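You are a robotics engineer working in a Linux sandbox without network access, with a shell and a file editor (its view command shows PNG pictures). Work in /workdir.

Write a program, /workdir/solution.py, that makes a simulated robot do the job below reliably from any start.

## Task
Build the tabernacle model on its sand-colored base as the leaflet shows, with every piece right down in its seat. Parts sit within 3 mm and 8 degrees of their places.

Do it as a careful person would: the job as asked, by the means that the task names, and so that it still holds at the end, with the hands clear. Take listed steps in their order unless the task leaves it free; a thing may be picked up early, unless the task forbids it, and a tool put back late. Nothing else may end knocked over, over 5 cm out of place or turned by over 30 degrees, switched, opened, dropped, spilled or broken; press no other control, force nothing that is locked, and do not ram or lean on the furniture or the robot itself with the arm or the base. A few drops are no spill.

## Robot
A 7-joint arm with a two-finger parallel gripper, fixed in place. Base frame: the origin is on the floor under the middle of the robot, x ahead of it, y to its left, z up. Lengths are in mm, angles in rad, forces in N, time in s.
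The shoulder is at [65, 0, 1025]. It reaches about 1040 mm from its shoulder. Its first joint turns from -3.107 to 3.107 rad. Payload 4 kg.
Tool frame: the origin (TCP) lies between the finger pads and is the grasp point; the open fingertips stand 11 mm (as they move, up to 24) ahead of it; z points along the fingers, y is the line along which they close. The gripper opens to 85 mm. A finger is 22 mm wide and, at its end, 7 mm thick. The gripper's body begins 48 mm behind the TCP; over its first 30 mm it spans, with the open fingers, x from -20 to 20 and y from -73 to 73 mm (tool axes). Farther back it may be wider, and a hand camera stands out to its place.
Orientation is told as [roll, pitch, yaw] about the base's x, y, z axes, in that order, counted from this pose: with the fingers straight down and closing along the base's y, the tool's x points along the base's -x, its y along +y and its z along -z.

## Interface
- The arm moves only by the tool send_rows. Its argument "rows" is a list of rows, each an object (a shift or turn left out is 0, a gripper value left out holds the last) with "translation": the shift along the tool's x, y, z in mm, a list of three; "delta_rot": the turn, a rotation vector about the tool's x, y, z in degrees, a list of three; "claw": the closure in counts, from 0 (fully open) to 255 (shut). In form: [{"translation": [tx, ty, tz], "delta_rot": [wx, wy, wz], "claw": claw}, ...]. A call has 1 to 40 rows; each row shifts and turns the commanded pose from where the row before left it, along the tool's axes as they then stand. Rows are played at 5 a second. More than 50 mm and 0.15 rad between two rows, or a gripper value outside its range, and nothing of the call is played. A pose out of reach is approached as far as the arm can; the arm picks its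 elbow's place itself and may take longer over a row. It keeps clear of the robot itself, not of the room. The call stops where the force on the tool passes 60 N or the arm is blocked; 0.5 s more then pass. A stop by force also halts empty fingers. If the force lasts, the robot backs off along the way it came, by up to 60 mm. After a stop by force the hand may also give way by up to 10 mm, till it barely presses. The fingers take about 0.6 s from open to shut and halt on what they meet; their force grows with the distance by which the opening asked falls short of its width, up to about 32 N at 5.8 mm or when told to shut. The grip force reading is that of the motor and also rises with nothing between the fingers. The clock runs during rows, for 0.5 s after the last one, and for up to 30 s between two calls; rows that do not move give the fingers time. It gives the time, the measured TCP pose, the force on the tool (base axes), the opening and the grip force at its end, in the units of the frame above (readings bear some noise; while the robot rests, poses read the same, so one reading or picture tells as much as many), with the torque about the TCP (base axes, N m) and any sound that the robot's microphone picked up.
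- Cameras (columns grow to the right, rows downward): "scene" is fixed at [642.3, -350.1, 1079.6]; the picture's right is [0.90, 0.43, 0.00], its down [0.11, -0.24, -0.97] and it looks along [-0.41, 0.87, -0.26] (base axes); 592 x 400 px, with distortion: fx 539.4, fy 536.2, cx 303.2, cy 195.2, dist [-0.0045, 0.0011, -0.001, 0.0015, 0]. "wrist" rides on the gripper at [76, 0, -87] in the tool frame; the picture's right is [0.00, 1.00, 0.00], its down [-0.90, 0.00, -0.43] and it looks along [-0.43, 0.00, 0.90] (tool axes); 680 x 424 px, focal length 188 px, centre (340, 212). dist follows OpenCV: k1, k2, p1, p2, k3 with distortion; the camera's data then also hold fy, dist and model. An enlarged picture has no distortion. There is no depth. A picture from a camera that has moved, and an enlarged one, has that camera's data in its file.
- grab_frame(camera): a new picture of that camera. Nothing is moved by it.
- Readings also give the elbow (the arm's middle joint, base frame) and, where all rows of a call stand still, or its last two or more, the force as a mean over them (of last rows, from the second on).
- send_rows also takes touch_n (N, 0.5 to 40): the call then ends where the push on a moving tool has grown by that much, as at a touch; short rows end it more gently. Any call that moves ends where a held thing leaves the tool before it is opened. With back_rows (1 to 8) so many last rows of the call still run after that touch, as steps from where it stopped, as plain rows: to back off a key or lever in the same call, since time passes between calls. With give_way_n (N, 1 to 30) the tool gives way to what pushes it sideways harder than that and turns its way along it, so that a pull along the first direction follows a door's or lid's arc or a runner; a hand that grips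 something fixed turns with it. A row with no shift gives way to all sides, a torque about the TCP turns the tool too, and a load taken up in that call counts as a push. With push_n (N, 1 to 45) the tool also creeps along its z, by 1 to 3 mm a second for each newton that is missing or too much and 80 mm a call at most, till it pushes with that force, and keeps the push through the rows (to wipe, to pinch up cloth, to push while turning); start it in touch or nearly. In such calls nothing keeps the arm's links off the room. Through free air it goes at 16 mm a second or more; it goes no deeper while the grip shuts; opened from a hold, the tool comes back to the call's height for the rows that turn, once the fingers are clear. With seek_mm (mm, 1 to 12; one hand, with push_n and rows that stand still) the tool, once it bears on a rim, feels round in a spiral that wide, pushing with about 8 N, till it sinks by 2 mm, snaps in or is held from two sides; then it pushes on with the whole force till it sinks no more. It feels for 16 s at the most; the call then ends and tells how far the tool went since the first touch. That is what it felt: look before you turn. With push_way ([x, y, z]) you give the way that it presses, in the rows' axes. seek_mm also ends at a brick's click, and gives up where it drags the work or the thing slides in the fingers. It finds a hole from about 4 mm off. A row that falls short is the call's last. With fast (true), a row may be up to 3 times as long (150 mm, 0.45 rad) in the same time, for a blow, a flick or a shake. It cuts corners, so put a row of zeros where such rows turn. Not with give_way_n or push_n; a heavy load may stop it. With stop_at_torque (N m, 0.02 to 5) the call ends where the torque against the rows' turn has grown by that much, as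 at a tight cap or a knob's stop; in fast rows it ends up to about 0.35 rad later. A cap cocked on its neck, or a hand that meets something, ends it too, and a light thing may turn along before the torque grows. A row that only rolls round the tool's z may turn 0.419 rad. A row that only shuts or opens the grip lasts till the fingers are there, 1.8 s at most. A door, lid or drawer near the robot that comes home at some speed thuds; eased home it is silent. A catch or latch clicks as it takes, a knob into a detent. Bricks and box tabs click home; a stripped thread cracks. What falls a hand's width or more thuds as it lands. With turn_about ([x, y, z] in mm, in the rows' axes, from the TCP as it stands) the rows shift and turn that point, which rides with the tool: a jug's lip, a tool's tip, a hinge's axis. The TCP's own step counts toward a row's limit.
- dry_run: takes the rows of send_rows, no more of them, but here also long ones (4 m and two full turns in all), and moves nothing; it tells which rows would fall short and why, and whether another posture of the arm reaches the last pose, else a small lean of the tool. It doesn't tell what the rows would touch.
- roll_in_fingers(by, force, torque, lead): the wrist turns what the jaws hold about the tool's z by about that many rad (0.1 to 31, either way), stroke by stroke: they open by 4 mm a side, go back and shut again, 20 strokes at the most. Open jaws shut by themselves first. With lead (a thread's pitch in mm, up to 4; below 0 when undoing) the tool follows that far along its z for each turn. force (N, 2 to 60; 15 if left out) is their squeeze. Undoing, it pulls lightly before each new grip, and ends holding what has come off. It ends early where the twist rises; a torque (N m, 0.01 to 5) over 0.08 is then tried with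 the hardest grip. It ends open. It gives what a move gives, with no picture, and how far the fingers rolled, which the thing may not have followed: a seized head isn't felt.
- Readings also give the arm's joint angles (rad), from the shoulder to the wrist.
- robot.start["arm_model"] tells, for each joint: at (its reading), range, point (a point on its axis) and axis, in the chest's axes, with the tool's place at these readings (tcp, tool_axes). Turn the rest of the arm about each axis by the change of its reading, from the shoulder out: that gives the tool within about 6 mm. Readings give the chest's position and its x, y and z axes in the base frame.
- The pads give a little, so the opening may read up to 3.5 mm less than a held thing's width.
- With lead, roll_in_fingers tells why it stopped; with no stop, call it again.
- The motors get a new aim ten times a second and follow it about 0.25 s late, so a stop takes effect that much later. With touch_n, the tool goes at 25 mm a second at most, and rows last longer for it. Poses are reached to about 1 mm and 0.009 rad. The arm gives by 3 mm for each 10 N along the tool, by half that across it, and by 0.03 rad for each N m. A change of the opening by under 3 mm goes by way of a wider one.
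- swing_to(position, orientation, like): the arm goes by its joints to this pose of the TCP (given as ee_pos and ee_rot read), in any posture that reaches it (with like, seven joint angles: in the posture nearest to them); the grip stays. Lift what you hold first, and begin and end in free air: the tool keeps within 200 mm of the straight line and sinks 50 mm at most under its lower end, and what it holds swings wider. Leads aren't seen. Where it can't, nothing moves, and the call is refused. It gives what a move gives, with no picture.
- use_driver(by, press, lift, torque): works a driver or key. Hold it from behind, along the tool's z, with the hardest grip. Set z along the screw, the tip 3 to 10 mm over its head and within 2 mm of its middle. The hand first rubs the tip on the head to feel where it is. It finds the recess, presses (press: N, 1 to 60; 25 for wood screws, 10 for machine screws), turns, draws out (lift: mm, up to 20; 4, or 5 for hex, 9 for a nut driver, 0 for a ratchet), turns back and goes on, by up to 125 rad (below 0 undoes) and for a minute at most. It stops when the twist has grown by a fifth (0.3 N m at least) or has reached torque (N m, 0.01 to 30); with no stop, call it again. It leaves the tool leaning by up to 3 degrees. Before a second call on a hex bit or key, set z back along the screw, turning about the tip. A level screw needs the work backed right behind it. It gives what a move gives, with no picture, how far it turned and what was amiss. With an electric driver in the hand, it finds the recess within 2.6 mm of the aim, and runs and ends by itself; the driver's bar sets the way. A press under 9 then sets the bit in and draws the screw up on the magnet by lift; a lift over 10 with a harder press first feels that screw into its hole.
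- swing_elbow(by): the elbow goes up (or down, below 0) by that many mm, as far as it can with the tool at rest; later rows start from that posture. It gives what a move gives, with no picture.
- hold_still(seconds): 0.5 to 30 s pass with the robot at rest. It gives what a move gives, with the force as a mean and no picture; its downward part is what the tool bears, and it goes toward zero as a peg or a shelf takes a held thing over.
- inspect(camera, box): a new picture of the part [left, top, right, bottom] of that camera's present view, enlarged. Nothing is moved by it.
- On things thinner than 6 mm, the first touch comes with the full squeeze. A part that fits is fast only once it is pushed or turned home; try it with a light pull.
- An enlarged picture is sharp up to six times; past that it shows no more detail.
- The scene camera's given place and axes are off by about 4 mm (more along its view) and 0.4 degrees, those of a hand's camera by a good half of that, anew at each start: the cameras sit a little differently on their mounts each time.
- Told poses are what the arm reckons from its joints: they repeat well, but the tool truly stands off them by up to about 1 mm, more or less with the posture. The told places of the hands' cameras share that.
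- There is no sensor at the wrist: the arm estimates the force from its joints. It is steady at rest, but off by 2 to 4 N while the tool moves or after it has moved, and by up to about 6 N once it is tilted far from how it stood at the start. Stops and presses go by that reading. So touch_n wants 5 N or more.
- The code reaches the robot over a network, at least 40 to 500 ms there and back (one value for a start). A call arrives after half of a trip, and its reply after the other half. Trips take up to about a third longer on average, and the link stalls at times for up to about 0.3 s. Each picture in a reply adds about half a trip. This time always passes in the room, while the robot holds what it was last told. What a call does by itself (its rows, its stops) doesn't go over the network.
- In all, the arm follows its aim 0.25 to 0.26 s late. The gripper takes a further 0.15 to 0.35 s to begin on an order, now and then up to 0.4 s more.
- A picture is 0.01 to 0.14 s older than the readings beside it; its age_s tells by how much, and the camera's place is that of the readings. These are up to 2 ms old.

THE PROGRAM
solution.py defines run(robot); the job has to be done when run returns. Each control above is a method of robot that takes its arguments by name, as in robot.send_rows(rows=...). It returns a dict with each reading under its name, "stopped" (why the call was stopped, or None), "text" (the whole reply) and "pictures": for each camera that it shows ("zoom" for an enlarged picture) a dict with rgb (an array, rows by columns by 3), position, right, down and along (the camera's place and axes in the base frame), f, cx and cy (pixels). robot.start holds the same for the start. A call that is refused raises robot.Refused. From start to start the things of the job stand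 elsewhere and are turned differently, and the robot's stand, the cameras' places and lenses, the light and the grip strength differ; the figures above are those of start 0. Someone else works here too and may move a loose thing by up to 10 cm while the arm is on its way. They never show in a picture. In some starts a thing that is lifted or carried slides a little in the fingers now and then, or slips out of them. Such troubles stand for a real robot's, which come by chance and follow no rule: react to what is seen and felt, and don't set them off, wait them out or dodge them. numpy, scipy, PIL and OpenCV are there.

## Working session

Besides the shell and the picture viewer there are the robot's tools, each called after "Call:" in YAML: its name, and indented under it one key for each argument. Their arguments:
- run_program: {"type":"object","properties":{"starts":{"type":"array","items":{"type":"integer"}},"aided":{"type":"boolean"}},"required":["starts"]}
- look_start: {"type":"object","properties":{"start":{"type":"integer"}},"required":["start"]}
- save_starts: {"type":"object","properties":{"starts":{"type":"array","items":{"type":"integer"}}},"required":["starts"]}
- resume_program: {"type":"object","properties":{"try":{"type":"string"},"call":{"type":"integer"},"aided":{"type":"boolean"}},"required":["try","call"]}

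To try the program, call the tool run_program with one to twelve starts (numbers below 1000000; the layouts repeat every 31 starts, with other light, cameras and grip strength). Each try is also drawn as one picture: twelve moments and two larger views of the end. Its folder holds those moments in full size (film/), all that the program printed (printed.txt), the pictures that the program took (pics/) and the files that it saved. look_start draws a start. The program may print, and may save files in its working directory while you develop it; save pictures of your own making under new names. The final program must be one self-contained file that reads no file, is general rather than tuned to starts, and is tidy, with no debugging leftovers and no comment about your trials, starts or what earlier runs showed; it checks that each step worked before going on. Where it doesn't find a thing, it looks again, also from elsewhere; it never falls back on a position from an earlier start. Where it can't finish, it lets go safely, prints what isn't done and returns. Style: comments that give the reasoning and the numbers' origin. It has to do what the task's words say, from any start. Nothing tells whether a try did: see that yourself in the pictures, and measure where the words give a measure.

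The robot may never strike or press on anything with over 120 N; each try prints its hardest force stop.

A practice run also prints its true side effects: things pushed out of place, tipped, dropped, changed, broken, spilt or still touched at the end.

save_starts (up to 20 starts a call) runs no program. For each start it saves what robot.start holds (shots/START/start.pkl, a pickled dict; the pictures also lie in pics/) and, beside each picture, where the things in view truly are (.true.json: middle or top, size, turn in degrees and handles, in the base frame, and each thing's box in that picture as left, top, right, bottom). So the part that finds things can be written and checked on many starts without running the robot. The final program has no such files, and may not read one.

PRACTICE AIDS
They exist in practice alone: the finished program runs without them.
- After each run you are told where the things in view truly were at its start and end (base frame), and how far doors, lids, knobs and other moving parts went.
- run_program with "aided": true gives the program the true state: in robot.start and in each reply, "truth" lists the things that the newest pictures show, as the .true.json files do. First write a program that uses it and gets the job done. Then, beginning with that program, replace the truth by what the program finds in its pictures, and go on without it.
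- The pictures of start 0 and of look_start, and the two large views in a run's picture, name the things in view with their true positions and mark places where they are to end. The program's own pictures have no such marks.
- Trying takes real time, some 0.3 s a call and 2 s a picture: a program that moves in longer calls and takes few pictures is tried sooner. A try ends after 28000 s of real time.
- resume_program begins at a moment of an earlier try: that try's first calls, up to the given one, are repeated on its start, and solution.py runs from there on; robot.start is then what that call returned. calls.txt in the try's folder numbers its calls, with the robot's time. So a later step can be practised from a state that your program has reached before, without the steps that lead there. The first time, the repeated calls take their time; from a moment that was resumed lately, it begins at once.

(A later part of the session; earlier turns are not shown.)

```bash
cd /workdir && sed -n 292,335p src/f_job.py; cat src/b_kit.py
```

```text
                break
        self.table = Table(self.table_z, wides, self.things())

    def study(self, spot, kind):
        """Looks at a spot from three sides and with the fixed camera; gives the piece of this kind there, or None."""
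        region = spot + np.array(list(both(*[kind.shape.radius + 25] * 2, 35)))
        views = []
        for around, tilt in ((90, -15), (180, 25), (270, -15)):
            self.go_to_view(viewpoint(spot, 240, around, tilt))
            views.append(self.arm.look(region, 4))
        score, T, shape = fit_anyhow(views + self.from_aside(region), kind, spot, self.table_z, self.pieces())
        return Piece(kind, T, shape, astray=True, studied=True) if score > FOUND else None

    def seek(self, kind):
        """Seeks a piece that fell, was moved or was overlooked, starting from where one was last seen."""
        near, tried = self.base[:3, 3] if self.last_seen is None else self.last_seen, []
        for wide, _ in self.overviews(near):
            spots = [spot for cue in [kind.shape.colour] + ['water'] * (kind is BASIN)
                     for spot, _ in find_spots(wide, cue, self.table_z + 15, self.pieces())
                     if self.table.inset(spot) > -30 and norm((spot - SHOULDER)[:2]) < 850]
            for _ in range(3):
                spots = [spot for spot in spots if all(norm(spot - other) > 30 for other in tried)]
                if spots:
                    tried.append(min(spots, key=lambda spot: norm(spot - near) + 250 * self.table.cluttered(spot)))
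                    piece = self.study(tried[-1], kind)
                    if piece:
                        self.loose.append(piece)
                        return

    def measure(self, piece):
        """Measures a piece afresh from close by; tells whether it is there as it was thought to be."""
        view, others = self.arm.look(corners(piece.shape, piece.pose, 16), 5), self.pieces(but=piece)
        yaws = (0, -5, 5, -12, 12) if piece.kind.turns or tilt_of(piece.pose) > 1 else (0,)
        score, T = match(view, piece.shape, [turned_about(piece.middle, Z * rad(yaw)) @ piece.pose for yaw in yaws],
                         15, others)
        studied, piece.studied = piece.studied, False
        if score > FOUND + 0.08:
            piece.pose = piece.kind.nearest_likeness(T, piece.pose)
            return not (piece.astray and other_way_up([view], piece.kind, T, others))
        return studied and not is_gone(view, piece.shape, piece.pose, others)       # it may only glare from here

    # Moving one piece

    def choose(self, seat):

# -------------------------------------------------------------------------------------------------------- the kit
# Sizes are those of the kit's parts. A piece's origin is the middle of its underside, its x runs along its length.

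@dataclass(eq=False)
class Kind:
    name: str
    shape: Shape
    turns: int              # in how many turns about the vertical it looks the same; 0 if it is round
    plunge: float           # how far it goes down into its seat
    grips: list             # (width, turn of the closing line from the piece's y in degrees, height of the fingertips)
    holds: list             # for a fallen piece: (width, closing line, point between the pads)
    awkward: list           # more such holds, for where it leans on something or lies close beside it
    rest: float = 0.0       # height of its underside over the table where it is laid out
    slides: tuple = (0,)    # how far from its middle, along its length, it may be gripped

    def __post_init__(self):
        self.seated = self.shape.above(self.plunge)
        self.laid_out = self.shape.above(min(self.plunge, 10)) if self.rest else self.shape
        body = np.concatenate([solid.corners for solid in self.shape.solids if solid.plain])
        self.flip = turned_about((body.min(axis=0) + body.max(axis=0)) / 2, X * np.pi)      # upside down, in place

    def undersides(self):
        """The shape's undersides, one of each set that look alike, the steadiest first."""
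        distinct = []
        for down, tipping in sorted(self.shape.undersides, key=lambda u: -u[1]):
            down = down if self.turns else np.array([norm(down[:2]), 0, down[2]])
            if all(apply(T, down) @ other < 0.995 for other, _ in distinct for T in self.likenesses(pose())):
                distinct.append((down, tipping))
        return distinct

    def likenesses(self, T):
        """The poses in which the piece looks just as it does at T."""
        count = self.turns or 16
        return [T @ pose(turn=Z * 2 * np.pi * i / count) for i in range(count)]

    def nearest_likeness(self, T, to):
        if self.turns:
            return min(self.likenesses(T), key=lambda like: norm(turn_between(to, like)))
        return pose(T[:3, 3], turn_onto(to[:3, 2], T[:3, 2])) @ pose(turn=to[:3, :3])


def both(*sizes):
    """Every choice of signs for these sizes."""
    return itertools.product(*[(s, -s) for s in sizes])


def lampstand_solids():
    solids = [box(22, 14, (0, 13)), box(3.4, 4.5, (13, 50))]
    for radius in (5.8, 11.6, 17.4):
        path = [(radius, 50)] + [(radius * np.cos(a), 45.5 - radius * np.sin(a))
                                 for a in np.linspace(0, np.pi, 5 if radius < 8 else 9)] + [(-radius, 50)]
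        rings = []
        for x, z in path:
            out = unit(np.array([x, 0, min(z - 45.5, 0)]))
            rings.append([(x, 0, z) + 2.1 * (np.cos(a) * out + np.sin(a) * Y) for a in np.arange(8) * np.pi / 4])
        solids += [Solid(a + b, spacing=3) for a, b in zip(rings, rings[1:])]
    return solids + [lathe([(4.8, 50), (5, 54)], (5.8 * i, 0)) for i in range(-3, 4)]


def wall_shape(length, planks):
    """Seen from the hand a wall is little more than its top, so its ends and the grooves there get many samples."""
    lines = [np.array([((x, y, 75), Y, Z, Z) for y in np.linspace(-1.8, 1.8, 8)])
             for x in np.linspace(-length / 2, length / 2, planks + 1)]
    return Shape('gold', [box(length, 6.7, (10, 75), spacing=4), box(length - 28, 6.7, (0.5, 10), spacing=4)],
                 [lines[0], lines[-1]] * 2, creases=lines[1:-1], pitch=length / planks)


def wall_faces(length):
    """Holds on a wall's two faces, near each of its edges."""
    return [(6.7, Y, (x, 0, z)) for x, z in ((0, 65), (0, 11), (length / 2 - 10, 42), (10 - length / 2, 42))]


def curtain_shape(colour):
    return Shape(colour, [box(74, 13, (52, 60)), box(42, 5, (0, 52))], [outline(7, (x, 0), 60, 1) for x in (-29, 29)])


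CHEST = Kind('ark chest', Shape(
    'gold', [box(34, 22, (0.5, 31))] + [box(54, (y - 1.4, y + 1.4), (14.1, 16.9)) for y in (-12.5, 12.5)],
    [outline((28.7, 16.7), (0, 0), 31)]), 2, 10, [(22, 0, 19.5), (34, 90, 19.5)],
    [(34, X, (0, 0, 24)), (34, X, (0, 0, 8)), (22, Y, (0, 0, 25)), (22, Y, (0, 0, 6)), (30.5, Z, (0, 0, 15.7))],
    [(30.5, Z, (x, 0, 15.7)) for x in (-12, 12)])
CHEST_MOUTH = Shape('gold', CHEST.shape.solids, [outline((28.7, 16.7), (0, 0), 31, 1)], only_marks=True)
COVER = Kind('ark cover', Shape(
    'gold', [box(26, 14, (0.5, 7)), box(34, 22, (7, 15.5))] +
    [Solid([(s * x, y, z) for x, z in ((7.5, 15.5), (15.6, 15.5), (15, 24), (1.5, 30), (1.5, 27)) for y in (-4, 4)])
     for s in (-1, 1)]), 2, 7, [(8, 0, 17.5), (22, 0, 9), (34, 90, 9)], [(34, X, (0, 0, 11)), (22, Y, (0, 0, 11))],
    [(8, Y, (0, 0, 22)), (14, Y, (0, 0, 3.5)), (22, Y, (11, 0, 11)), (22, Y, (-11, 0, 11))])
LAMPSTAND = Kind('lampstand', Shape('gold', lampstand_solids()), 2, 10, [(4.8, 0, 32)],
                 [(39.5, X, (0, 0, 47)), (22, X, (0, 0, 8)), (14, Y, (0, 0, 8))],
                 [(4.8, Y, (x, 0, 46)) for x in (-11, 0, 11)] + [(54, Z, (0, 0, 27))])
TABLE = Kind('bread table', Shape(
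    'gold', [box(30, 16, (0.5, 10)), box((9, 15), 14, (10, 22)), box((-15, -9), 14, (10, 22)), box(30, 16, (22, 31))] +
    [lathe([(10.4, 31), (11, 34.5), (9.5, 36)], (x, 0), plain=False) for x in (-7, 7)]),
    2, 10, [(16, 0, 15), (30, 90, 15)], [(30, X, (0, 0, 20)), (16, Y, (0, 0, 26))],
    [(35.5, Z, (0, 0, 18.2)), (16, Y, (0, 0, 6)), (30, X, (0, 0, 6)), (30, X, (0, 0, 27))])
INCENSE = Kind('incense altar', Shape(
    'gold', [box(16, 16, (0.5, 36)), box(10, 10, (36, 36.2), plain=False)] +
    [lathe([(3.6, 36), (1.4, 40)], at) for at in both(6, 6)]), 4, 10, [(16, 0, 16)], [(16, Y, (0, 0, 22))],
    [(16, Y, (0, 0, 8)), (16, Y, (0, 0, 31)), (39.5, Z, (0, 0, 20.2))])
BRONZE = Kind('bronze altar', Shape(
    'copper', [box(38, 38, (0.5, 32)), box(32, 32, (32, 32.2), plain=False)] +
    [lathe([(4, 32), (1.6, 36)], at) for at in both(17, 17)]), 4, 10, [(38, 0, 14)], [(38, Y, (0, 0, 18))],
    [(38, Y, (x, 0, z)) for x in (-11, 11) for z in (8, 25)] + [(31.5, Z, (0, 12, 16.2))])
FOOT = Kind('laver foot', Shape(
    'copper', [lathe([(20, 0), (22, 1), (22, 14), (17, 16)]), lathe([(17, 16), (16.4, 28)])],
    [outline(11.5, (0, 0), 28, 1.5)]), 0, 10, [(16.5, 0, 17.5)], [(22, Y, (0, 0, 11))],
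    [(16.5, Y, (0, 0, 23)), (28, Z, (0, 0, 14))])
BASIN = Kind('laver basin', Shape(
    'copper', [lathe([(9, 0.5), (9, 8)]), lathe([(18, 8), (30, 13), (30, 22)]),
               lathe([(26, 22), (26, 22.1)], plain=False)]), 0, 8, [(30, 0, 10.5)], [(30, Y, (0, 0, 17))],
    [(21.5, Z, (0, 0, 11.2))], rest=4)
PILLAR = Kind('pillar', Shape(
    'gold', [lathe([(10, 0), (12, 1), (12, 68)]), lathe([(5, 68), (5, 77), (2, 80)])]),
    0, 10, [(12, 0, 44)], [(12, Y, (0, 0, 45))], [(12, Y, (0, 0, z)) for z in (12, 28, 61)] + [(80, Z, (0, 0, 40))], 6)
VEIL, SCREEN = (Kind(name, curtain_shape(colour), 2, 12, [(13, 0, 42)], [(74, X, (0, 0, 56)), (42, X, (0, 0, 35))],
                     [(13, Y, (x, 0, 56)) for x in (-29, 0, 29)] + [(5, Y, (0, 0, 10)), (60, Z, (0, 0, 30))], rest=6)
                for name, colour in (('veil', 'purple'), ('door screen', 'blue')))
SHORT_WALL = Kind('short wall', wall_shape(78, 6), 2, 10, [(6.7, 0, 60)],
                  [(78, X, (0, 0, 45)), (74.5, Z, (0, 0, 37.7))], wall_faces(78), 6, (0, 10, -10))
LONG_WALL = Kind('long wall', wall_shape(100, 8), 2, 10, [(6.7, 0, 60)],
                 [(74.5, Z, (x, 0, 37.7)) for x in (0, 20, -20)], wall_faces(100), 6,
                 (0, 7, -7, 15, -15, 25, -25, 35, -35))
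FURNITURE = [CHEST, COVER, LAMPSTAND, TABLE, INCENSE, BRONZE, FOOT, BASIN]


@dataclass(eq=False)
class Seat:
    kind: Kind
    place: tuple            # of the seated piece's origin, in the base's frame
    turn: float = 0         # degrees
    rim: object = None      # outer size of the pale rim round a seat in the base
    on: tuple = ()          # the seats of the pieces that carry this one

    @property
    def pose(self):
        return pose(self.place, Z * rad(self.turn))


def leaflet_order():
    """The seats in the order of the leaflet's steps.

    The base's frame has its origin in the middle of the top, x towards the bronze altar. Its seats are 10 deep.
    """
    chest = Seat(CHEST, (-116, 0, -10), 90, (29.8, 41.6))
    pillars = [Seat(PILLAR, (x, y, -10), 0, 19.7) for x in (-82, 41) for y in (29, -29)]
    foot = Seat(FOOT, (81, 0, -10), 0, 29.7)
    return [chest, Seat(COVER, (-116, 0, 14), 90, on=(chest,)),
            Seat(LAMPSTAND, (-5, -21, -10), 0, (29.8, 21.8)), Seat(TABLE, (-5, 21, -10), 0, (37.8, 23.8)),
            Seat(INCENSE, (-53, 0, -10), 0, (23.8, 23.8)),
            *pillars,
            Seat(VEIL, (-82, 0, 6), 90, on=tuple(pillars[:2])), Seat(SCREEN, (41, 0, 6), 90, on=tuple(pillars[2:])),
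            Seat(BRONZE, (134, 0, -10), 0, (45.8, 45.8)), foot, Seat(BASIN, (81, 0, 10), on=(foot,)),
            Seat(SHORT_WALL, (-148.5, 0, -10), 90, (14.6, 57.6)),
            *[Seat(LONG_WALL, (x, y, -10), 0, (79.8, 14.6)) for y in (46, -46) for x in (-103, -1)]]


BASE_HEIGHT = 18


def base_shape():
    """The marks run so that the sand colour is always on their left: round the top, and backwards round each rim.

    Where a side of the base is in view, the top's edge is no change of colour but a crease.
    """
    top = outline((330, 125), (0, 0), 0, 4)
    top[:, 3] = np.cross(top[:, 1], Z)
    rims = [outline(s.rim, s.place[:2], 0, 2.5) * [[1], [-1], [1], [1]] for s in leaflet_order() if s.rim]
    return Shape('sand', [box(330, 125, (-BASE_HEIGHT, 0))], [top] + rims, True, creases=[top[:, [0, 1, 3, 3]]])


BASE = base_shape()


# ------------------------------------------------------------------------------------------------------- the hand
# In the tool's frame. The outline follows the gripper's stated sizes and its linkage as the cameras show it.

CAMERA_ON_TOOL = pose((75.8, 0, -86.4), np.column_stack([Y, unit(np.array([-.9028, 0, -.43])),
                                                         unit(np.array([-.43, 0, .9028]))]))
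WRIST = Shape(None, [lathe([(76, -140), (76, -98), (60, -78)]), box((-55, -30), 44, (-135, -84), spacing=4),
                     box((60, 97), 30, (-135, -83), spacing=4), box((-45, 80), 92, (-160, -135), spacing=4),
                     box(84, 84, (-330, -160), spacing=8)])


def fingertips(width):
    """How far the fingertips stand ahead of the TCP: they swing on 57 mm links, from 11 when open to 24 when shut."""
    return np.sqrt(57.15 ** 2 - (width / 2 - 4.9) ** 2) - 32


@functools.lru_cache(None)
def fingers(width):
    inner, tip = width / 2, fingertips(width)
    knuckle = 64 + width / 8
    solids = [box(40, 76, (-98, -53), spacing=4)]
    for s in (-1, 1):
        back = ((6.5, 6.5), (11, 6.5), (13, 11), (13, 26), (17, 38), (6.5, 38))
        link = ((inner + 1, tip - 44, 19), (inner + 3, tip - 37.5, 14), (inner + 18, tip - 34, 14),
                (inner + 31, tip - 43, 14), (knuckle, -66, 14), (knuckle, -95, 14), (8, -95, 19.5), (8, -58, 19.5))
        solids += [box(22, (s * inner, s * (inner + 6.6)), (tip - 37.5, tip), spacing=2),
                   Solid([(x, s * (inner + y), tip - b) for y, b in back for x in (-7.5, 7.5)], spacing=2),
                   Solid([(x, s * y, z) for y, z, half in link for x in (-half, half)], spacing=3)]
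    return Shape(None, solids)
```

```bash
cd /workdir && cat src/d_arm.py; cat dev/tail.py
```

```text
# -------------------------------------------------------------------------------------------------------- the arm

# From the arm's model: the shoulder's place, the two links, and the way from the wrist's centre to the TCP.
SHOULDER = np.array([60.0, 0, 1025])
UPPER_ARM, FOREARM, WRIST_BACK = 420.8, 314.3, 309.5
REACH = 727             # of the wrist's centre; 8 mm short of a straight elbow
NEAREST = 290           # of the wrist's centre; the elbow's stop keeps it 230 mm from the shoulder
TOUCH = 7               # N; the force reading is off by up to 4 N in motion


def pointing(yaw, tilt=0.0):
    """The tool pointing down. A tilt above zero turns it about the closing line so that the camera rises."""
    return pose(turn=Z * yaw) @ pose(turn=Y * tilt) @ DOWN


def azimuth(point):
    return np.arctan2(point[1] - SHOULDER[1], point[0] - SHOULDER[0])


def slant_of(tool):
    return 180 - tilt_of(tool)


def wrist_centre(tool):
    """From the shoulder."""
    return apply(tool, -WRIST_BACK * Z) - SHOULDER


def within_reach(T, pivot):
    """The tool pose, leant about a point of the tool just as far as it takes for the arm to reach it."""
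    if norm(wrist_centre(T)) <= REACH:
        return T
    point = apply(T, pivot)
    to_wrist, to_shoulder = apply(T, -WRIST_BACK * Z) - point, SHOULDER - point
    a, b = norm(to_wrist), norm(to_shoulder)
    excess = np.arccos(np.clip(to_wrist @ to_shoulder / (a * b), -1, 1)) - \
        np.arccos(np.clip((a * a + b * b - REACH ** 2) / (2 * a * b), -1, 1))
    return turned_about(point, unit(np.cross(to_wrist, to_shoulder)) * excess) @ T


def wrist_bend(T):
    """The angle between forearm and tool at this tool pose, with the elbow up."""
    wrist = wrist_centre(T)
    corner = np.arccos(np.clip((FOREARM ** 2 + wrist @ wrist - UPPER_ARM ** 2) / (2 * FOREARM * norm(wrist)), -1, 1))
    forearm = apply(pose(turn=unit(np.cross(Z, wrist)) * corner), unit(wrist))
    return np.arccos(np.clip(forearm @ T[:3, 2], -1, 1))


def split(T):
    """A tool pose's lean from the vertical, as a rotation vector, and the yaw that is left."""
    lean = turn_onto(-Z, T[:3, 2])
    return lean, heading(pose(turn=-lean) @ T @ DOWN)


def last_joint(T):
    """The last joint's angle if the tool were stood upright where it is."""
    return wrapped(np.pi + split(T)[1] - azimuth(T[:3, 3]))


def turning(A, B):
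    """How the tool turns from pose A to pose B without taking the last joint through its stop.

    Gives its attitude as a function of the share of the way, the change of yaw, and the change of lean.
    """
    (lean_a, yaw_a), (lean_b, yaw_b) = split(A), split(B)
    turn = wrapped(azimuth(B[:3, 3]) - azimuth(A[:3, 3])) + last_joint(B) - last_joint(A)
    if norm((B - A)[:3, 3]) < 100 and abs(wrapped(turn)) < 0.3:
        turn = wrapped(turn)
    return lambda s: pose(turn=(1 - s) * lean_a + s * lean_b) @ pointing(yaw_a + s * turn), turn, norm(lean_b - lean_a)


def path(A, B, pivot, step):
    """Tool poses from A to B, on which the pivot goes round the shoulder."""
    attitude, turn, lean = turning(A, B)
    a, b = apply(A, pivot) - SHOULDER, apply(B, pivot) - SHOULDER
    start, swing = np.arctan2(a[1], a[0]), wrapped(np.arctan2(b[1], b[0]) - np.arctan2(a[1], a[0]))
    count = int(np.ceil(max((norm(b - a) + norm(pivot) * lean) / step, np.hypot(turn, lean) / 0.125, 1e-6)))
    poses = []
    for s in np.arange(1, count + 1) / count:
        radius, angle = (1 - s) * norm(a[:2]) + s * norm(b[:2]), start + s * swing
        point = SHOULDER + (radius * np.cos(angle), radius * np.sin(angle), (1 - s) * a[2] + s * b[2])
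        poses.append(within_reach(pose(point) @ attitude(s) @ pose(-pivot), pivot))
    return poses


def rows_between(A, B):
    """Rows from one pose to the next: one, or more where it would pass a row's limits of 50 mm and 0.15 rad."""
    turn, shift = turn_between(A, B), apply(inverse(A), B[:3, 3])
    count = int(max(norm(shift) / 49, norm(turn) / 0.145)) + 1
    return [{'translation': (shift @ pose(turn=turn * i / count)[:3, :3] / count).tolist(),
             'delta_rot': np.degrees(turn / count).tolist()} for i in range(count)]


def claw(width):
    return int(round(np.clip(255 * (1 - width / 85), 0, 255)))


class Linkage:
    """The arm's joints, for rehearsing a move. The arm follows rows with the least turning of its joints."""

    def __init__(self, start):
        model, chest = start['arm_model'], pose(start['chest position'], np.transpose(start['chest axes']))
        self.at, self.limits = np.array(model['at']), np.transpose(model['range'])
        self.points, self.axes = apply(chest, model['point']), unit(np.array(model['axis'])) @ chest[:3, :3].T
        self.tool = chest @ pose(model['tcp'], Rotation.from_matrix(np.transpose(model['tool_axes'])).as_matrix())

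    def follow(self, joints, target):
        """The joint angles that the arm comes to at a pose near by, in two Newton steps."""
        for _ in range(2):
            T, points, axes = pose(), [], []
            for point, axis, angle in zip(self.points, self.axes, joints - self.at):
                points.append(apply(T, point))
                axes.append(T[:3, :3] @ axis)
                T = T @ turned_about(point, axis * angle)
            T = T @ self.tool
            rates = np.r_[np.cross(axes, T[:3, 3] - points).T / WRIST_BACK, np.transpose(axes)]
            miss = np.r_[(target - T)[:3, 3] / WRIST_BACK, T[:3, :3] @ turn_between(T, target)]
            joints = np.clip(joints + rates.T @ np.linalg.solve(rates @ rates.T + 1e-4 * np.eye(6), miss), *self.limits)
        return joints

    def elbow_up(self, T):
        """The joint angles at a nearly upright tool pose with the upper arm untwisted."""
        joints = np.array([azimuth(SHOULDER + wrist_centre(T)), 0.7, 0, 1.4, 0, 1, last_joint(T)])
        for _ in range(8):
            joints = self.follow(joints, T) * (1, 1, 0.3, 1, 1, 1, 1)
        return self.follow(joints, T)

    def manages(self, poses, pivot):
        """Whether the arm gets through these poses with no joint near its stop, and ends much as it began."""
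        joints = self.elbow_up(poses[0])
        for A, B in zip(poses, poses[1:]):
            for T in path(A, B, pivot, 30):
                joints = self.follow(joints, T)
                if np.delete(abs(joints - self.limits), 3, axis=1).min() < 0.1:     # the elbow has REACH and NEAREST
                    return False
        return twist(joints) < 1.2


def twist(joints):
    """How far the forearm is rolled out of its usual posture; tilted moves leave it so, and lower the elbow."""
    return abs(joints[4]) if joints[5] > 0 else np.pi


class Arm:
    def __init__(self, robot):
        self.robot, self.linkage = robot, Linkage(robot.start)
        self.lenses = {'wrist': Lens(), 'scene': Lens()}
        self.reading = robot.start
        self.pivot = 20 * Z     # the point of the tool that moves straight: the fingertips, or the held piece's foot

    @property
    def tool(self):
        return pose(self.reading['ee_pos'], Rotation.from_euler('xyz', self.reading['ee_rot']).as_matrix()) @ DOWN

    @property
    def width(self):
        return self.reading['gripper_width']

    @property
    def twist(self):
        return twist(self.reading['joint angles'])

    def call(self, control, **arguments):
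        try:
            reply = getattr(self.robot, control)(**arguments)
        except self.robot.Refused as refusal:
            raise Trouble(f'{control} was refused: {refusal}') from refusal
        self.reading = {**self.reading, **reply}

    def send(self, rows, **options):
        """Plays the rows; tells whether they ran to their end."""
        for first in range(0, len(rows), 40):
            self.call('send_rows', rows=rows[first:first + 40], **options)
            if self.reading['stopped']:
                return False
        return True

    def reach(self, *targets, step=40, opening=None, settle=3, halts=True, **options):
        """Goes through the poses, from where the tool is measured to be; tells whether it came to the last.

        With halts it waits a row at each, so that the corner isn't cut.
        """
        rows, last = [], self.tool
        for target in targets:
            for T in path(last, target, self.pivot, step):
                rows += rows_between(last, T)
                last = T
            rows += [{}] * halts
        rows += [{}] * (settle - halts)
        if opening is not None:
            rows[0]['claw'] = claw(opening)
        return self.send(rows, **options) and norm(self.tool[:3, 3] - last[:3, 3]) < 8

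    def move(self, *targets, **options):
        if not self.reach(*targets, **options):
            raise Trouble(f"the arm didn't arrive ({self.reading['stopped'] or 'it fell short'})")

    def swing(self, target):
        """Goes by the joints, which finds a way round the robot's own body where rows don't, and ends elbow up."""
        target = within_reach(target, self.pivot)
        turn = Rotation.from_matrix((target @ DOWN)[:3, :3]).as_euler('xyz')
        for _ in range(3):      # its search for a way may fail at one time and succeed at the next
            with contextlib.suppress(Trouble):
                return self.call('swing_to', position=target[:3, 3].tolist(), orientation=turn.tolist(),
                                 like=self.linkage.elbow_up(target).tolist())

    def wiggle(self):
        """Presses down lightly while going round in small circles, which frees a piece that sticks on a chamfer."""
        middle = shifted(self.tool, -1.8 * Z)       # the arm gives by 1.8 mm at 6 N
        foot = apply(middle, self.pivot)
        self.reach(middle, *[shifted(turned_about(foot, Z * rad(0.7) * np.sin(2 * a)) @ middle,
                                     radius * np.array([np.cos(a), np.sin(a), 0]))
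                             for radius in (0.7, 1.4) for a in np.arange(10) * np.pi / 5], middle, halts=False)

    def set_opening(self, width):
        self.send([{'claw': claw(width)}, {}, {}])

    def look(self, points=None, zoom=1.0, camera='wrist'):
        """A camera's picture, enlarged up to `zoom` times as long as it still shows all the points."""
        wide, lens = self.robot.start['pictures'][camera], self.lenses[camera]
        size = np.array(wide['rgb'].shape[1::-1])
        middle = size / 2
        if points is not None:
            told = self.tool @ CAMERA_ON_TOOL if camera == 'wrist' else camera_of(wide)
            local = apply(inverse(told @ lens.mount), np.reshape(points, (-1, 3)))
            uv = np.clip((wide['cx'], wide['cy']) + wide['f'] * local[:, :2] / np.maximum(local[:, 2:], 1), 0, size)
            zoom = max(1, min(zoom, *(size / (np.ptp(uv, axis=0) + 14))))
            middle = np.clip((uv.min(axis=0) + uv.max(axis=0)) / 2, size / zoom / 2, size - size / zoom / 2)
        return self.enlarged(camera, middle - size / zoom / 2, middle + size / zoom / 2)

    def enlarged(self, camera, low, high):
        self.call('inspect', camera=camera, box=np.round([*low, *high]).astype(int).tolist())
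        picture = self.reading['pictures']['zoom']
        tool = camera_of(picture) @ inverse(CAMERA_ON_TOOL) if camera == 'wrist' else self.tool
        return View.of(picture, self.lenses[camera], tool, self.width)

    def panorama(self):
        """All that the hand camera shows, twice as sharp: its four quarters enlarged and joined."""
        half = np.array(self.robot.start['pictures']['wrist']['rgb'].shape[1::-1]) // 2
        views = [[self.enlarged('wrist', half * (i, j), half * (i + 1, j + 1)) for i in (0, 1)] for j in (0, 1)]
        return replace(views[0][0], rgb=np.vstack([np.hstack([view.rgb for view in row]) for row in views]))


def viewpoint(point, distance, around=180, tilt=0):
    """The tool pose that shows a point in the clear middle of the picture, 6 degrees off the tool's axis.

    With around = 180 degrees the camera is on the side away from the robot, and the last joint in mid range. Close to
    the robot the view is taken steeper and from farther off.
    """
    turn = pointing(azimuth(point) - rad(around), rad(tilt))
    sight = np.array([-np.sin(rad(6)), 0, np.cos(rad(6))])
    T = pose(point) @ turn @ pose(-CAMERA_ON_TOOL[:3, 3] - distance * sight)
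    return T if norm(wrist_centre(T)) > NEAREST else viewpoint(point, distance + 8, around, 0.85 * tilt)


def overhead(T):
    """The view straight down on a thing, or as near it as the arm is at ease. There it is clear of everything."""
    out = (T[:3, 3] - SHOULDER) * (1, 1, 0)
    return viewpoint(T[:3, 3] - unit(out) * max(0, norm(out) - 640), 380)

# ---- development harness (not part of the final program)
import time as _time, pickle as _pickle, traceback as _tb, builtins as _bi, os as _os
np.set_printoptions(suppress=True, precision=2, linewidth=200)
DROPS = lambda kind: 0.1; DROP_SEED = 2; CAP = 4300
_LOG = open('log.txt', 'w'); _CALLS = []; _T0 = _time.time(); _B = [None]
def _log(*a):
    _bi.print('[%d]' % len(_CALLS), *a, file=_LOG, flush=True)
def print(*a):
    _bi.print(('[%d] ' % len(_CALLS) + ' '.join(map(str, a)))[:100]); _log('PRINT', *a)
def _six(T): return np.r_[T[:3, 3], np.degrees(cv2.Rodrigues(T[:3, :3].copy())[0].ravel())]
class _Rec:
    def __init__(s, r): s._r = r; s.start = r.start; s.Refused = r.Refused
    def __getattr__(s, name):
        f = getattr(s._r, name)
        def g(**kw):
            t = _time.time()
            if t - _T0 > CAP: raise SystemExit('cap')
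            try: out = f(**kw)
            except s.Refused as e:
                _log('REFUSED', name, e); raise
            rec = {k: v for k, v in out.items() if k != 'pictures'}
            rec['pictures'] = {c: {k: v for k, v in p.items() if k != 'rgb'} for c, p in (out.get('pictures') or {}).items()}
            _CALLS.append((name, kw, rec)); _pickle.dump(_CALLS[-1], _CF); _CF.flush()
            if name != 'inspect':
                _log('   ', name, len(kw.get('rows', [])), {k: v for k, v in kw.items() if k != 'rows'}, out.get('ee_pos'), 'F', out.get('force'), 'w', out.get('gripper_width'), 'q357', [round(x, 1) for x in out.get('joint angles', [0])[2::2]], out.get('stopped') or '', *[l for l in out.get('text', '').split('\n') if 'sound' in l.lower() or 'hear' in l.lower()])
            _truth(out)
            return out
        return g
_TR = {}
def _truth(out):
    tr = out.get('truth')
    if not tr: return
    if isinstance(tr, dict): tr = tr.get('things', tr)
    for t in tr:
        c = np.array(t['centre']); old = _TR.setdefault(t['name'], [])
        if not any(norm(c - o[0]) < 2.5 and abs(t['tilt'] - o[1]) < 3 for o in old):
            _log('  TRUE', t['name'], c, t['yaw'], 'tilt', t['tilt']); old.append((c, t['tilt']))
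def _name(shape):
    for k in {s.kind for s in leaflet_order_0}:
        if shape in (k.shape, k.seated, k.laid_out): return k.name
    return 'base' if shape is BASE else '?'
leaflet_order_0 = leaflet_order()
_CF = open('calls.seq', 'wb'); _OF = open('over.seq', 'wb')
def _over(view, shape, T, tag, others=()):
    if not _SAVE: return
    p = view.patch(apply(T, shape.middle), shape.radius + 10, 9); k = min(3., 400 / max(p.rgb.shape[:2]))
    im = cv2.resize(p.rgb.clip(0, 255).astype(np.uint8), None, fx=k, fy=k, interpolation=cv2.INTER_CUBIC)
    for u in (p.pixels(apply(T, p.edges(shape, T, others)[0])) + .5) * k - .5: cv2.circle(im, (int(round(u[0])), int(round(u[1]))), 0, (255, 0, 0), -1)
    t = '%d %s' % (len(_CALLS), tag); cv2.putText(im, t, (3, 14), 0, .45, (0, 0, 0), 3); cv2.putText(im, t, (3, 14), 0, .45, (255, 255, 255), 1)
    _pickle.dump((len(_CALLS), tag, cv2.imencode('.jpg', im[..., ::-1])[1]), _OF); _OF.flush()
_SAVE = True
def _wrap(name, after, owner=None):
    f = getattr(owner, name) if owner else globals()[name]
    def g(*a, **k):
        t = _time.process_time(); out = f(*a, **k); after(out, _time.process_time() - t, *a, **k); return out
    setattr(owner, name, g) if owner else globals().__setitem__(name, g)
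def _a_match(o, t, view, shape, seeds, reach, others=(), *a, **k):
    if o[0] > .3:
        _log('  match', _name(shape), '%.2f' % o[0], _six(o[1]), 'moved', (o[1] - seeds[0])[:2, 3], 't%.1f' % t); _over(view, shape, o[1], 'match %s %.2f' % (_name(shape), o[0]), others)
_wrap('match', _a_match)
def _a_held(o, t, views, shape, grip, others=(), *a, **k):
    d = o.pose @ inverse(grip)
    _log('  held', _name(shape), '%.2f' % o.support, o.count, 'dfoot', apply(o.pose, FOOT_POINT) - apply(grip, FOOT_POINT), 'drot', _six(d)[3:], 'nv', len(views), 't%.1f' % t)
    for v in views: _over(v, shape, views[0].tool @ o.pose, 'held %s %.2f' % (_name(shape), o.support), others)
_wrap('fit_held', _a_held)
_wrap('fit_base', lambda o, t, view, T, *a, **k: _log('  base', '%.2f' % o.support, o.count, _six(inverse(T) @ o.pose), 't%.1f' % t))
_wrap('calibrate', lambda o, t, s, lens: _log('CAL', _six(lens.mount), _six(o[0]), o[1], lens.cast, lens.brightness))
_wrap('misfit', lambda o, t, T, goal: _log('  misfit', np.array(o), (inverse(goal) @ T)[:3, 3]))
def _a_plan(o, t, kind, *a, **k):
    if _IN[0]: return
    if o is None: return _log('PLAN', kind.name, None, 't%.1f' % t)
    if o.play < 5: _log('TIGHT')
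    g = o.grip; tl = inverse(g.piece); le = [np.degrees(norm(turn_between(g.tool_for(T), within_reach(g.tool_for(T), g.pivot)))) for T in (o.start, o.goal)]
    _log('PLAN', kind.name, 'cost %.1f w%g tilt %.0f slide %.0f lean %.1f/%.1f t%.1f rt%.0f' % (o.cost, g.width, 180 - tilt_of(tl), g.centre[0], *le, t, _time.time() - _T0), o.start[:3, 3])
    if o.staging: _log('  STAGE slants %.0f %.0f' % tuple(180 - tilt_of(g.tool_for(T)) for T in (o.start, o.goal)), 'up', o.start[2, :3], o.goal[2, :3], 'centre', g.centre, 'to', o.goal[:3, 3])
_wrap('plan_transfer', _a_plan)
_IN = [False]; _pr = plan_regrasp
def plan_regrasp(*a):
    _IN[0] = True
    try: return _pr(*a)
    finally: _IN[0] = False
_wrap('plan_regrasp', _a_plan)
_wrap('register', lambda o, t, v, b: _log('SCENE', _six(v.lens.mount), v.lens.cast, v.lens.brightness, o))
def _a_any(o, t, views, kind, spot, z, others):
    _log('ANYHOW', kind.name, '%.2f' % o[0], 'mid', apply(o[1], kind.shape.middle), 'up', o[1][2, :3], 'spot', spot, 't%.1f' % t)
    _pickle.dump((len(_CALLS), kind.name, spot, z, [(_name(s), s in [k.kind.shape for k in leaflet_order_0], T) for s, T in others]), _AF); _AF.flush()
    for v in views: _over(v, o[2], o[1], 'any %s %.2f' % (kind.name, o[0]), others)
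_AF = open('any.seq', 'wb'); _wrap('fit_anyhow', _a_any)
def _a_route(o, t, start, end, grip, shape, around):
    p = np.array([apply(T, grip.pivot) for T in o]); h = p[:, 2] - around.table.z - 5
    _log('ROUTE', len(o), 'h', h[::max(1, len(h) // 10)].round().astype(int), 'end %.0f' % h[-1], 't%.1f' % t)
    r = Relief(around, p[0], 0); im = cv2.applyColorMap((r.heights * 2.5).clip(0, 255).astype(np.uint8), cv2.COLORMAP_VIRIDIS)
    g = r.origin + r.cell * np.moveaxis(np.indices(r.heights.shape), 0, -1); im[around.table.inset(g) < 0] = 30
    for q in p: cv2.circle(im, tuple(int(x) for x in ((q[:2] - r.origin) / r.cell)[::-1]), 1, (0, 0, 255), -1)
    c = ((around.things[0][1][:2, 3] - r.origin) / r.cell).astype(int).clip(150, 350)
    _pickle.dump((len(_CALLS), 'route', cv2.imencode('.png', im[c[0] - 150:c[0] + 150, c[1] - 150:c[1] + 150])[1]), _OF); _OF.flush()
_wrap('low_route', _a_route)
_wrap('wiggle', lambda o, t, a: _log('WIGGLE'), Arm)
# injected drops: DROPS = chance per seat that its first carry is cut short by opening the fingers
_done = set(); _carry = Builder.carry; _rng = [None]
def _carry_drop(b, place, offset):
    seat = next(s for s in b.seats if s not in b.seated and s not in _done_fail)
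    if _rng[0] is None: _rng[0] = np.random.default_rng(int(abs(b.base[0, 3] * 1000)) + DROP_SEED)
    first = seat not in _done; _done.add(seat)
    if not first or _rng[0].random() > DROPS(seat.kind): return _carry(b, place, offset)
    arm = b.arm; route = low_route(arm.tool, shifted(b.grip.tool_for(place), offset), b.grip, b.held.shape, b.surroundings())
    k = int(_rng[0].integers(1, len(route) - 1)); rows, last = [], arm.tool
    for target in [route[0], *route[:k + 2]]:
        for T in path(last, target, arm.pivot, 20): rows += rows_between(last, T); last = T
    rows[max(0, len(rows) - 4)]['claw'] = claw(arm.width + 8)
    rows = rows[:-30], rows[-30:]
    _log('INJECT', seat.kind.name, k, len(route))
    for r in rows:
        if r: arm.send(r)
    arm.reach(shifted(arm.tool, Z * 30), step=15); arm.set_opening(0); arm.reach(shifted(arm.tool, -Z * 0.1))
    raise Trouble('injected drop')
_done_fail = set(); _fill = Builder.fill
def _fill_on(b, seat):
    try:
        if any(s in _done_fail for s in seat.on): raise Trouble('x')
        _fill(b, seat)
    except Trouble as e:
        print('GAVE UP', seat.kind.name); _done_fail.add(seat)
        b.withdraw()
if DROPS: Builder.carry = _carry_drop; Builder.fill = _fill_on; _review = Builder.review; Builder.review = lambda b: [] if _done_fail else _review(b)
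def _a_seen(o, t, b, seat, view):
    _log('CHECK', seat.kind.name, o[1], '%.2f' % o[0].support, o[0].count, 't%.1f' % t); _over(view, seat.kind.seated, b.base @ o[0].pose, 'check %s %s %.2f' % (seat.kind.name, o[1], o[0].support), b.pieces(but=seat))
_wrap('see_seated', _a_seen, Builder)
_wrap('add', lambda o, t, b, p: _log('FOUND', p.kind.name, p.pose[:3, 3], np.degrees(heading(p.pose)).round(1)), Builder)
_wrap('__init__', lambda o, t, b, r: _B.__setitem__(0, b), Builder)
_run = run
def run(robot):
    try:
        _run(_Rec(robot))
    except BaseException:
        _log(_tb.format_exc()); _bi.print(_tb.format_exc()[-400:])
    finally:
        _bi.print('seated', len(_B[0].seated), 'calls', len(_CALLS), 'real %.0f cpu %.0f' % (_time.time() - _T0, _time.process_time()))
```

```bash
cd /workdir && grep -n "^def \|^class " src/c_vision.py; sed -n '/^def slide_search/,/^def fit_held/p' src/c_vision.py; sed -n '/^def other_way_up/,/^class Table/p' src/c_vision.py
```

```text
19:class Lens:
26:def camera_of(picture):
32:class View:
141:def sample(image, pixels):
146:def grown(mask, pixels):
150:def across(view, points, tangents):
158:def edge_strength(view, colour, pixels, normals, dark):
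175:class Fit:
181:class Trace:
215:def refine(views, shape, T, slack, others=(), frame=None, reaches=(2, 1.3, 0.9, 0.7), expected=None, drift=0.3):
251:def slide_search(view, shape, seeds, reach, others=(), detail=1.3):
282:def overlap(views, shape, T, others=()):
287:def edge_search(view, shape, poses, others=()):
301:def nudges(T, frame, *axes):
311:def spot_base(view, table_z, others=()):
336:def fit_base(view, T, reach, slack, riders=(), others=()):
351:def calibrate(sightings, lens):
374:def register(view, base):
385:def learn_cast(view, lens):
394:def find_spots(view, cue, height, others=()):
415:def rating(views, shape, fit, others):
424:def match(view, shape, seeds, reach, others=(), slack=STANDING_SLACK):
439:def upright_poses(kind, place):
443:def simplest_fit(views, shape, expected, frame, accounts, others):
466:def fit_held(views, shape, grip, others=()):
482:def fit_seated(view, shape, goal, others=()):
491:def is_gone(view, shape, T, others):
497:def evidence(views, colour, points, others):
508:def likely_poses(views, shape, spot, table_z, others, walkers=3000):
544:def levelled(kind, T, limit):
551:def spun_level(kind, T):
558:def other_way_up(views, kind, T, others):
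570:def fit_anyhow(views, kind, spot, table_z, others):
602:class Table:
def slide_search(view, shape, seeds, reach, others=(), detail=1.3):
    """Slides each seed pose level, by up to `reach`, to where its outline best covers the shape's colour.

    The score is an intersection over union within 4 mm of the outline; parts of another colour (bread, water, the
    altars' tops) count where the picture shows neither the main colour nor the table. Gives (score, pose), best first.
    """
    middle = apply(seeds[0], shape.middle)
    patch = view.patch(middle, 1.15 * shape.radius + 1.3 * reach + 8, detail)
    scale = patch.scale(middle)
    pad = round(reach * scale)
    seen = 1 - grown(patch.draw([*patch.hand, *others]), 1)
    main = patch.colour(shape.colour)
    masks = 1, main, patch.likely(shape.colour), (1 - main) * (1 - patch.colour('table'))
    seen, main, likely, other = (np.pad(np.float32(seen * mask), pad) for mask in masks)
    results = []
    for T in seeds:
        whole, plain = patch.draw([(shape, T)]), patch.draw([(shape, T)], plain=True)
        if whole.sum() < 12:
            continue
        near = grown(whole, max(2, round(4 * scale)))
        u, v, w, h = cv2.boundingRect(near)
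        right, trim, stray, area = (
            cv2.matchTemplate(a[v:v + h + 2 * pad, u:u + w + 2 * pad], np.float32(b[v:v + h, u:u + w]), cv2.TM_CCORR)
            for a, b in ((likely, plain), (other, whole - plain), (main, near - whole), (seen, whole)))
        _, score, _, at = cv2.minMaxLoc((right + trim) / np.maximum(area + stray, 0.5 * whole.sum()))
        middle = apply(T, shape.middle)
        by = patch.at_height(patch.pixels(middle) + np.array(at) - pad, middle[2]) - middle if pad else np.zeros(3)
        results.append((score, shifted(T, by)))
    return sorted(results, key=lambda r: -r[0])


def overlap(views, shape, T, others=()):
    scores = [score for view in views for score, _ in slide_search(view, shape, [T], 0, others, detail=3)]
    return max(0.0, np.mean(scores or 0))


def edge_search(view, shape, poses, others=()):
    """Scores poses that lie near the first by the edges under them, coarsely. Gives the scores."""
    middle = apply(poses[0], shape.middle)
    patch = view.patch(middle, shape.radius + 40, 1.5)
    points, tangents, dark = patch.edges(shape, poses[0], others)
    if len(points) < 12:
        return np.zeros(len(poses))
    pick = np.linspace(0, len(points) - 1, min(len(points), 240)).astype(int)
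    poses = np.array(poses)
    turned = poses[:, :3, :3].transpose(0, 2, 1)
    uv, normals, counts = across(patch, points[pick] @ turned + poses[:, None, :3, 3], tangents[pick] @ turned)
    return np.average(edge_strength(patch, shape.colour, uv, normals, dark[pick]) * patch.shows(uv), 1, counts)


def nudges(T, frame, *axes):
    """T moved by every combination of (axis, values): axes 0 to 2 shift in mm, 3 to 5 turn in degrees. T comes first."""
    poses = [T]
    for values in itertools.product(*[values for _, values in axes]):
        move = np.zeros(6)
        move[[axis for axis, _ in axes]] = values
        poses.append(frame @ pose(move[:3], rad(move[3:])) @ inverse(frame) @ T)
    return poses


def spot_base(view, table_z, others=()):
    """Seeks the base anywhere in a wide picture, in a map of the table's plane. Gives (score, pose) pairs."""
    cell, half = 3.0, 380
    origin = np.r_[view.at_height(view.centre, table_z)[:2].clip(-600, 600) - half * cell, table_z + BASE_HEIGHT]
    ground = origin + cell * np.dstack([*np.meshgrid(*[np.arange(2 * half)] * 2), np.zeros((2 * half,) * 2)])
    uv = view.pixels(ground)
    seen = view.shows(uv) * sample(np.float32(1 - grown(view.draw([*view.hand, *others]), 3)), uv)
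    sand, table = (np.float32(sample(np.float32(view.colour(c)), uv) * seen) for c in ('sand', 'table'))
    if sand.sum() < 300:
        return []
    results = []
    for yaw in rad(np.arange(0, 180, 4)):
        local = cell * np.dstack(np.meshgrid(*[np.arange(-66, 67)] * 2)) @ pose(turn=Z * yaw)[:2, :2]
        out = (abs(local) - (165, 62.5)).max(axis=2)
        inside, around = (np.float32(m / m.sum()) for m in (out < 0, (out > 3) & (out < 20)))
        score = cv2.matchTemplate(sand - table, inside, cv2.TM_CCORR) + \
            cv2.matchTemplate(table - sand, around, cv2.TM_CCORR)
        _, top, _, at = cv2.minMaxLoc(score)
        results.append((top, pose(origin + cell * np.array([at[0] + 66, at[1] + 66, 0]), Z * yaw)))
    return sorted(results, key=lambda r: -r[0])


BASE_REACHES = (3, 2.2, 1.5, 1, 0.7, 0.6)


def fit_base(view, T, reach, slack, riders=(), others=()):
    """Fits the base's rims and outline, from a pose that may be `reach` mm off.

    riders are the pieces on it, as (shape, pose in its frame); they and the others hide parts of it.
    """
    def hiding(place):
        return [*others, *[(shape, place @ P) for shape, P in riders]]

    if reach:
        shifts = np.arange(-reach, reach + 1, 1.5)
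        poses = nudges(T, T, (0, shifts), (1, shifts), (5, np.arange(-2, 3) * reach / 12))
        T = poses[edge_search(view, BASE, poses, hiding(T)).argmax()]
    return refine([view], BASE, T, slack, hiding(T), reaches=BASE_REACHES)


def calibrate(sightings, lens):
    """Finds how the camera sits on its mount from views of the base, which has to come out at one level place in all.

    sightings are (view, pose of the base as fitted in it). Gives the base's pose and the worst disagreement in mm.
    """
    marks = np.array(list(both(120, 50, 0)))[::2]
    seen = [(view.told, apply(inverse(view.camera) @ T, marks)) for view, T in sightings]
    first = sightings[0][1]

    def unpack(x):
        return pose(x[:3], x[3:6]), pose(first[:3, 3] + x[6:9], Z * (heading(first) + x[9]))

    def misses(x):
        mount, base = unpack(x)
        return np.array([apply(told @ mount, local) - apply(base, marks) for told, local in seen])

    # The arm's poses are good to about 0.5 mm; the mount is stated as good to about 2.5 mm and 0.25 degrees.
    x = least_squares(lambda x: np.r_[misses(x).ravel() / (0.5 * np.sqrt(len(marks))), x[:3] / 2.5, x[3:6] / rad(0.25)],
                      np.zeros(10), x_scale=[1, 1, 1, .005, .005, .005, 1, 1, 1, .005]).x
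    lens.mount, base = unpack(x)
    return base, norm(misses(x).mean(axis=1), axis=1).max()


def register(view, base):
    """Corrects a fixed camera's pose so that it shows the base where that is known to be; tells whether it does."""
    facing = pose(base[:3, 3], view.camera[:3, :3])
    shifts = np.arange(-22.0, 23)       # three times what 4 mm and 0.4 degrees come to at a metre
    poses = nudges(base, facing, (0, shifts), (1, shifts))
    fit = refine([view], BASE, poses[edge_search(view, BASE, poses).argmax()], (5, 5, 6, 0.4, 0.4, 0.4), (), facing,
                 BASE_REACHES)
    view.lens.mount = inverse(view.told) @ base @ inverse(fit.pose) @ view.camera
    return fit.support > 0.35


def learn_cast(view, lens):
    """Takes the colour cast from the table top, the only large blue-green thing."""
    a, b = view.hues
    table = (a < -0.03) & (a > -0.25) & (abs(b - TABLE_HUE[1]) < 0.12) & (view.rgb[..., 1] > 60)
    if table.sum() > 3000:
        lens.cast = np.array([np.median(a[table]), np.median(b[table])]) - TABLE_HUE
        lens.brightness = np.median(view.rgb[..., 1][table])


def find_spots(view, cue, height, others=()):
    """Places, taken to be at this height, of things that the known things don't account for.

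    The cue is a colour, or 'island' for anything of a piece's size that has bare table all round it. Each place comes
    with its distance from bare table, which is long for the floor and for the leaflet's pictures.
    """
    scale = view.f / (view.camera[2, 3] - height)
    table = np.float32(view.colour('table'))
    unknown = 1 - grown(view.draw([*view.hand, *others]), max(1, round(3 * scale)))
    if cue == 'island':
        _, _, stats, middles = cv2.connectedComponentsWithStats(np.uint8(table < 0.5))
        pixels = middles[(stats[:, 4] > 150 * scale ** 2) & (stats[:, 4] < 7000 * scale ** 2)]
    else:
        blur = 16 if cue in ('purple', 'blue') else 6       # wide enough for the spot to come to the thing's middle
        dense = cv2.GaussianBlur(np.float32(view.colour(cue) * unknown), (0, 0), blur * scale)
        pixels = np.argwhere((dense == grown(dense, round(14 * scale))) & (dense > 0.07))[:, ::-1]
    inland = cv2.distanceTransform(np.uint8(cv2.blur(table, (5, 5)) < 0.7), cv2.DIST_L2, 3) / scale
    return [(view.at_height((u, v), height), inland[v, u]) for u, v in np.rint(pixels).astype(int)
            if unknown[v, u] and inland[v, u] < 110]


def rating(views, shape, fit, others):
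    """From 0 to 1, how well a fit's edges and outline together agree with the pictures."""
    weight = 0.5 if shape.pitch else 1      # a wall's end faces mirror the room and seldom look golden
    return fit.support ** (1.5 - weight) * overlap(views, shape, fit.pose, others) ** weight


STANDING_SLACK = (2, 2, 0.3, 0.3, 0.3, 6)


def match(view, shape, seeds, reach, others=(), slack=STANDING_SLACK):
    """The best fit of a shape near the seed poses: its rating and its pose."""
    best = 0.0, seeds[0]
    starts = [T for score, T in slide_search(view, shape, seeds, reach, others)[:3] if score > 0.4]
    pitch = shape.pitch if tilt_of(seeds[0]) < 10 else 0
    if pitch and starts:            # an outline seen edge on tells little about the place along the length
        along = apply(inverse(starts[0]), seeds[0][:3, 3])[0]
        starts = [starts[0] @ pose(X * (along + x)) for x in np.arange(-reach, reach + 1, pitch / 3)]
    for T in starts:
        fit = refine([view], shape, T, slack, others, reaches=(3, 2, 1.3, 0.9, 0.7, 0.7))
        doubt = 0.004 * norm((fit.pose - seeds[0])[:2, 3]) if pitch else 0
        best = max(best, (rating([view], shape, fit, others) - doubt, fit.pose), key=lambda r: r[0])
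    return best


def upright_poses(kind, place):
    return [pose(place, Z * rad(yaw)) for yaw in (np.arange(0, 360 / kind.turns, 10) if kind.turns else [0])]


def simplest_fit(views, shape, expected, frame, accounts, others):
    """The best of several accounts of where a piece is. One camera tells distance poorly, so each has to earn its freedom.

    An account is (handicap, slack as for refine, nudges to search, how many of the best of those to refine).
    """
    best, top = None, -1
    for handicap, slack, axes, tries in accounts:
        if top > 0.92 - handicap:       # no picture rates higher
            break
        poses = nudges(expected, frame, *axes)
        ends = np.array([apply(T, shape.corners[[0, -1]]).ravel() for T in poses])
        starts = [0]
        for i in np.argsort(-sum(edge_search(view, shape, poses, others) for view in views))[:60]:
            if len(starts) < tries and norm(ends[starts] - ends[i], axis=1).min() > 3:
                starts.append(i)
        for i in starts:
            fit = refine(views, shape, poses[i], slack, others, frame, (2, 1.4, 1, 0.7, 0.6, 0.6), expected, drift=1)
            score = fit.support * np.sqrt(overlap(views, shape, fit.pose, others)) - handicap
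            if score > top:
                best, top = fit, score
    return best


def fit_held(views, shape, grip, others=()):
def other_way_up(views, kind, T, others):
    """Whether a piece is the other way up than T has it. The chest's outline doesn't tell, only its open mouth.

    The open face bears out some 0.8 of the mouth's edge; the closed one, by its glints, up to 0.35.
    """
    def weight(P):
        fit = refine(views, CHEST_MOUTH, P, (0.4, 0.4, 0.4, 0.5, 0.5, 0.5), others, reaches=(1, 0.7))
        return fit.count * (fit.support - 0.47)

    return kind is CHEST and weight(T @ kind.flip) > weight(T)


def fit_anyhow(views, kind, spot, table_z, others):
    """The best account of a piece near a spot, any way up: its rating, its pose, and the shape that shows of it."""
    def fitted(T, shape=kind.shape, slack=(4, 4, 4, 10, 10, 10), handicap=0.04):
        frame = pose(apply(T, shape.middle))
        fit = refine(views, shape, T, slack, others, frame, (4, 3, 2, 1.4, 1, 0.7), drift=0.7)
        return np.sqrt(fit.support) * overlap(views, shape, fit.pose, others) - handicap, fit.pose, shape

    def over_table(T):
        return lowest([(kind.shape, T)]) - table_z

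    starts = []
    for T in likely_poses(views, kind.shape, spot, table_z, others):
        if len(starts) < 30 and all(
                norm(apply(T, kind.shape.middle) - apply(S, kind.shape.middle)) > 6 or
                norm(turn_between(S, kind.nearest_likeness(T, S))) > rad(20) for S in starts):
            starts.append(T)
    # A piece mostly comes to lie flat; one that leans on something has to be borne out better.
    accounts = sorted(map(fitted, starts), key=lambda a: -a[0])
    for T in [T for _, T, _ in accounts[:6]] + [T @ kind.flip for _, T, _ in accounts[:3]]:
        accounts.append(fitted(T))
        T = levelled(kind, spun_level(kind, accounts[-1][1]), 8)
        if T is not None and over_table(T) < 3:     # nothing else that it could lie on is so low
            accounts.append(fitted(shifted(T, -Z * over_table(T)), kind.shape, (3, 3, 0.1, 0.1, 0.1, 6), -0.02))
        elif T is not None:
            shapes = [kind.shape, kind.seated] if tilt_of(T) < 1 else [kind.shape]
            accounts += [fitted(T, shape, (3, 3, 3, 0.1, 0.1, 6), 0) for shape in shapes]
    score, T, shape = max(accounts, key=lambda a: a[0], default=(0, pose(), kind.shape))
    if other_way_up(views, kind, T, others):
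        T, shape = T @ kind.flip, kind.shape
    return score, shifted(spun_level(kind, T), Z * max(0, -over_table(T))), shape


class Table:
```

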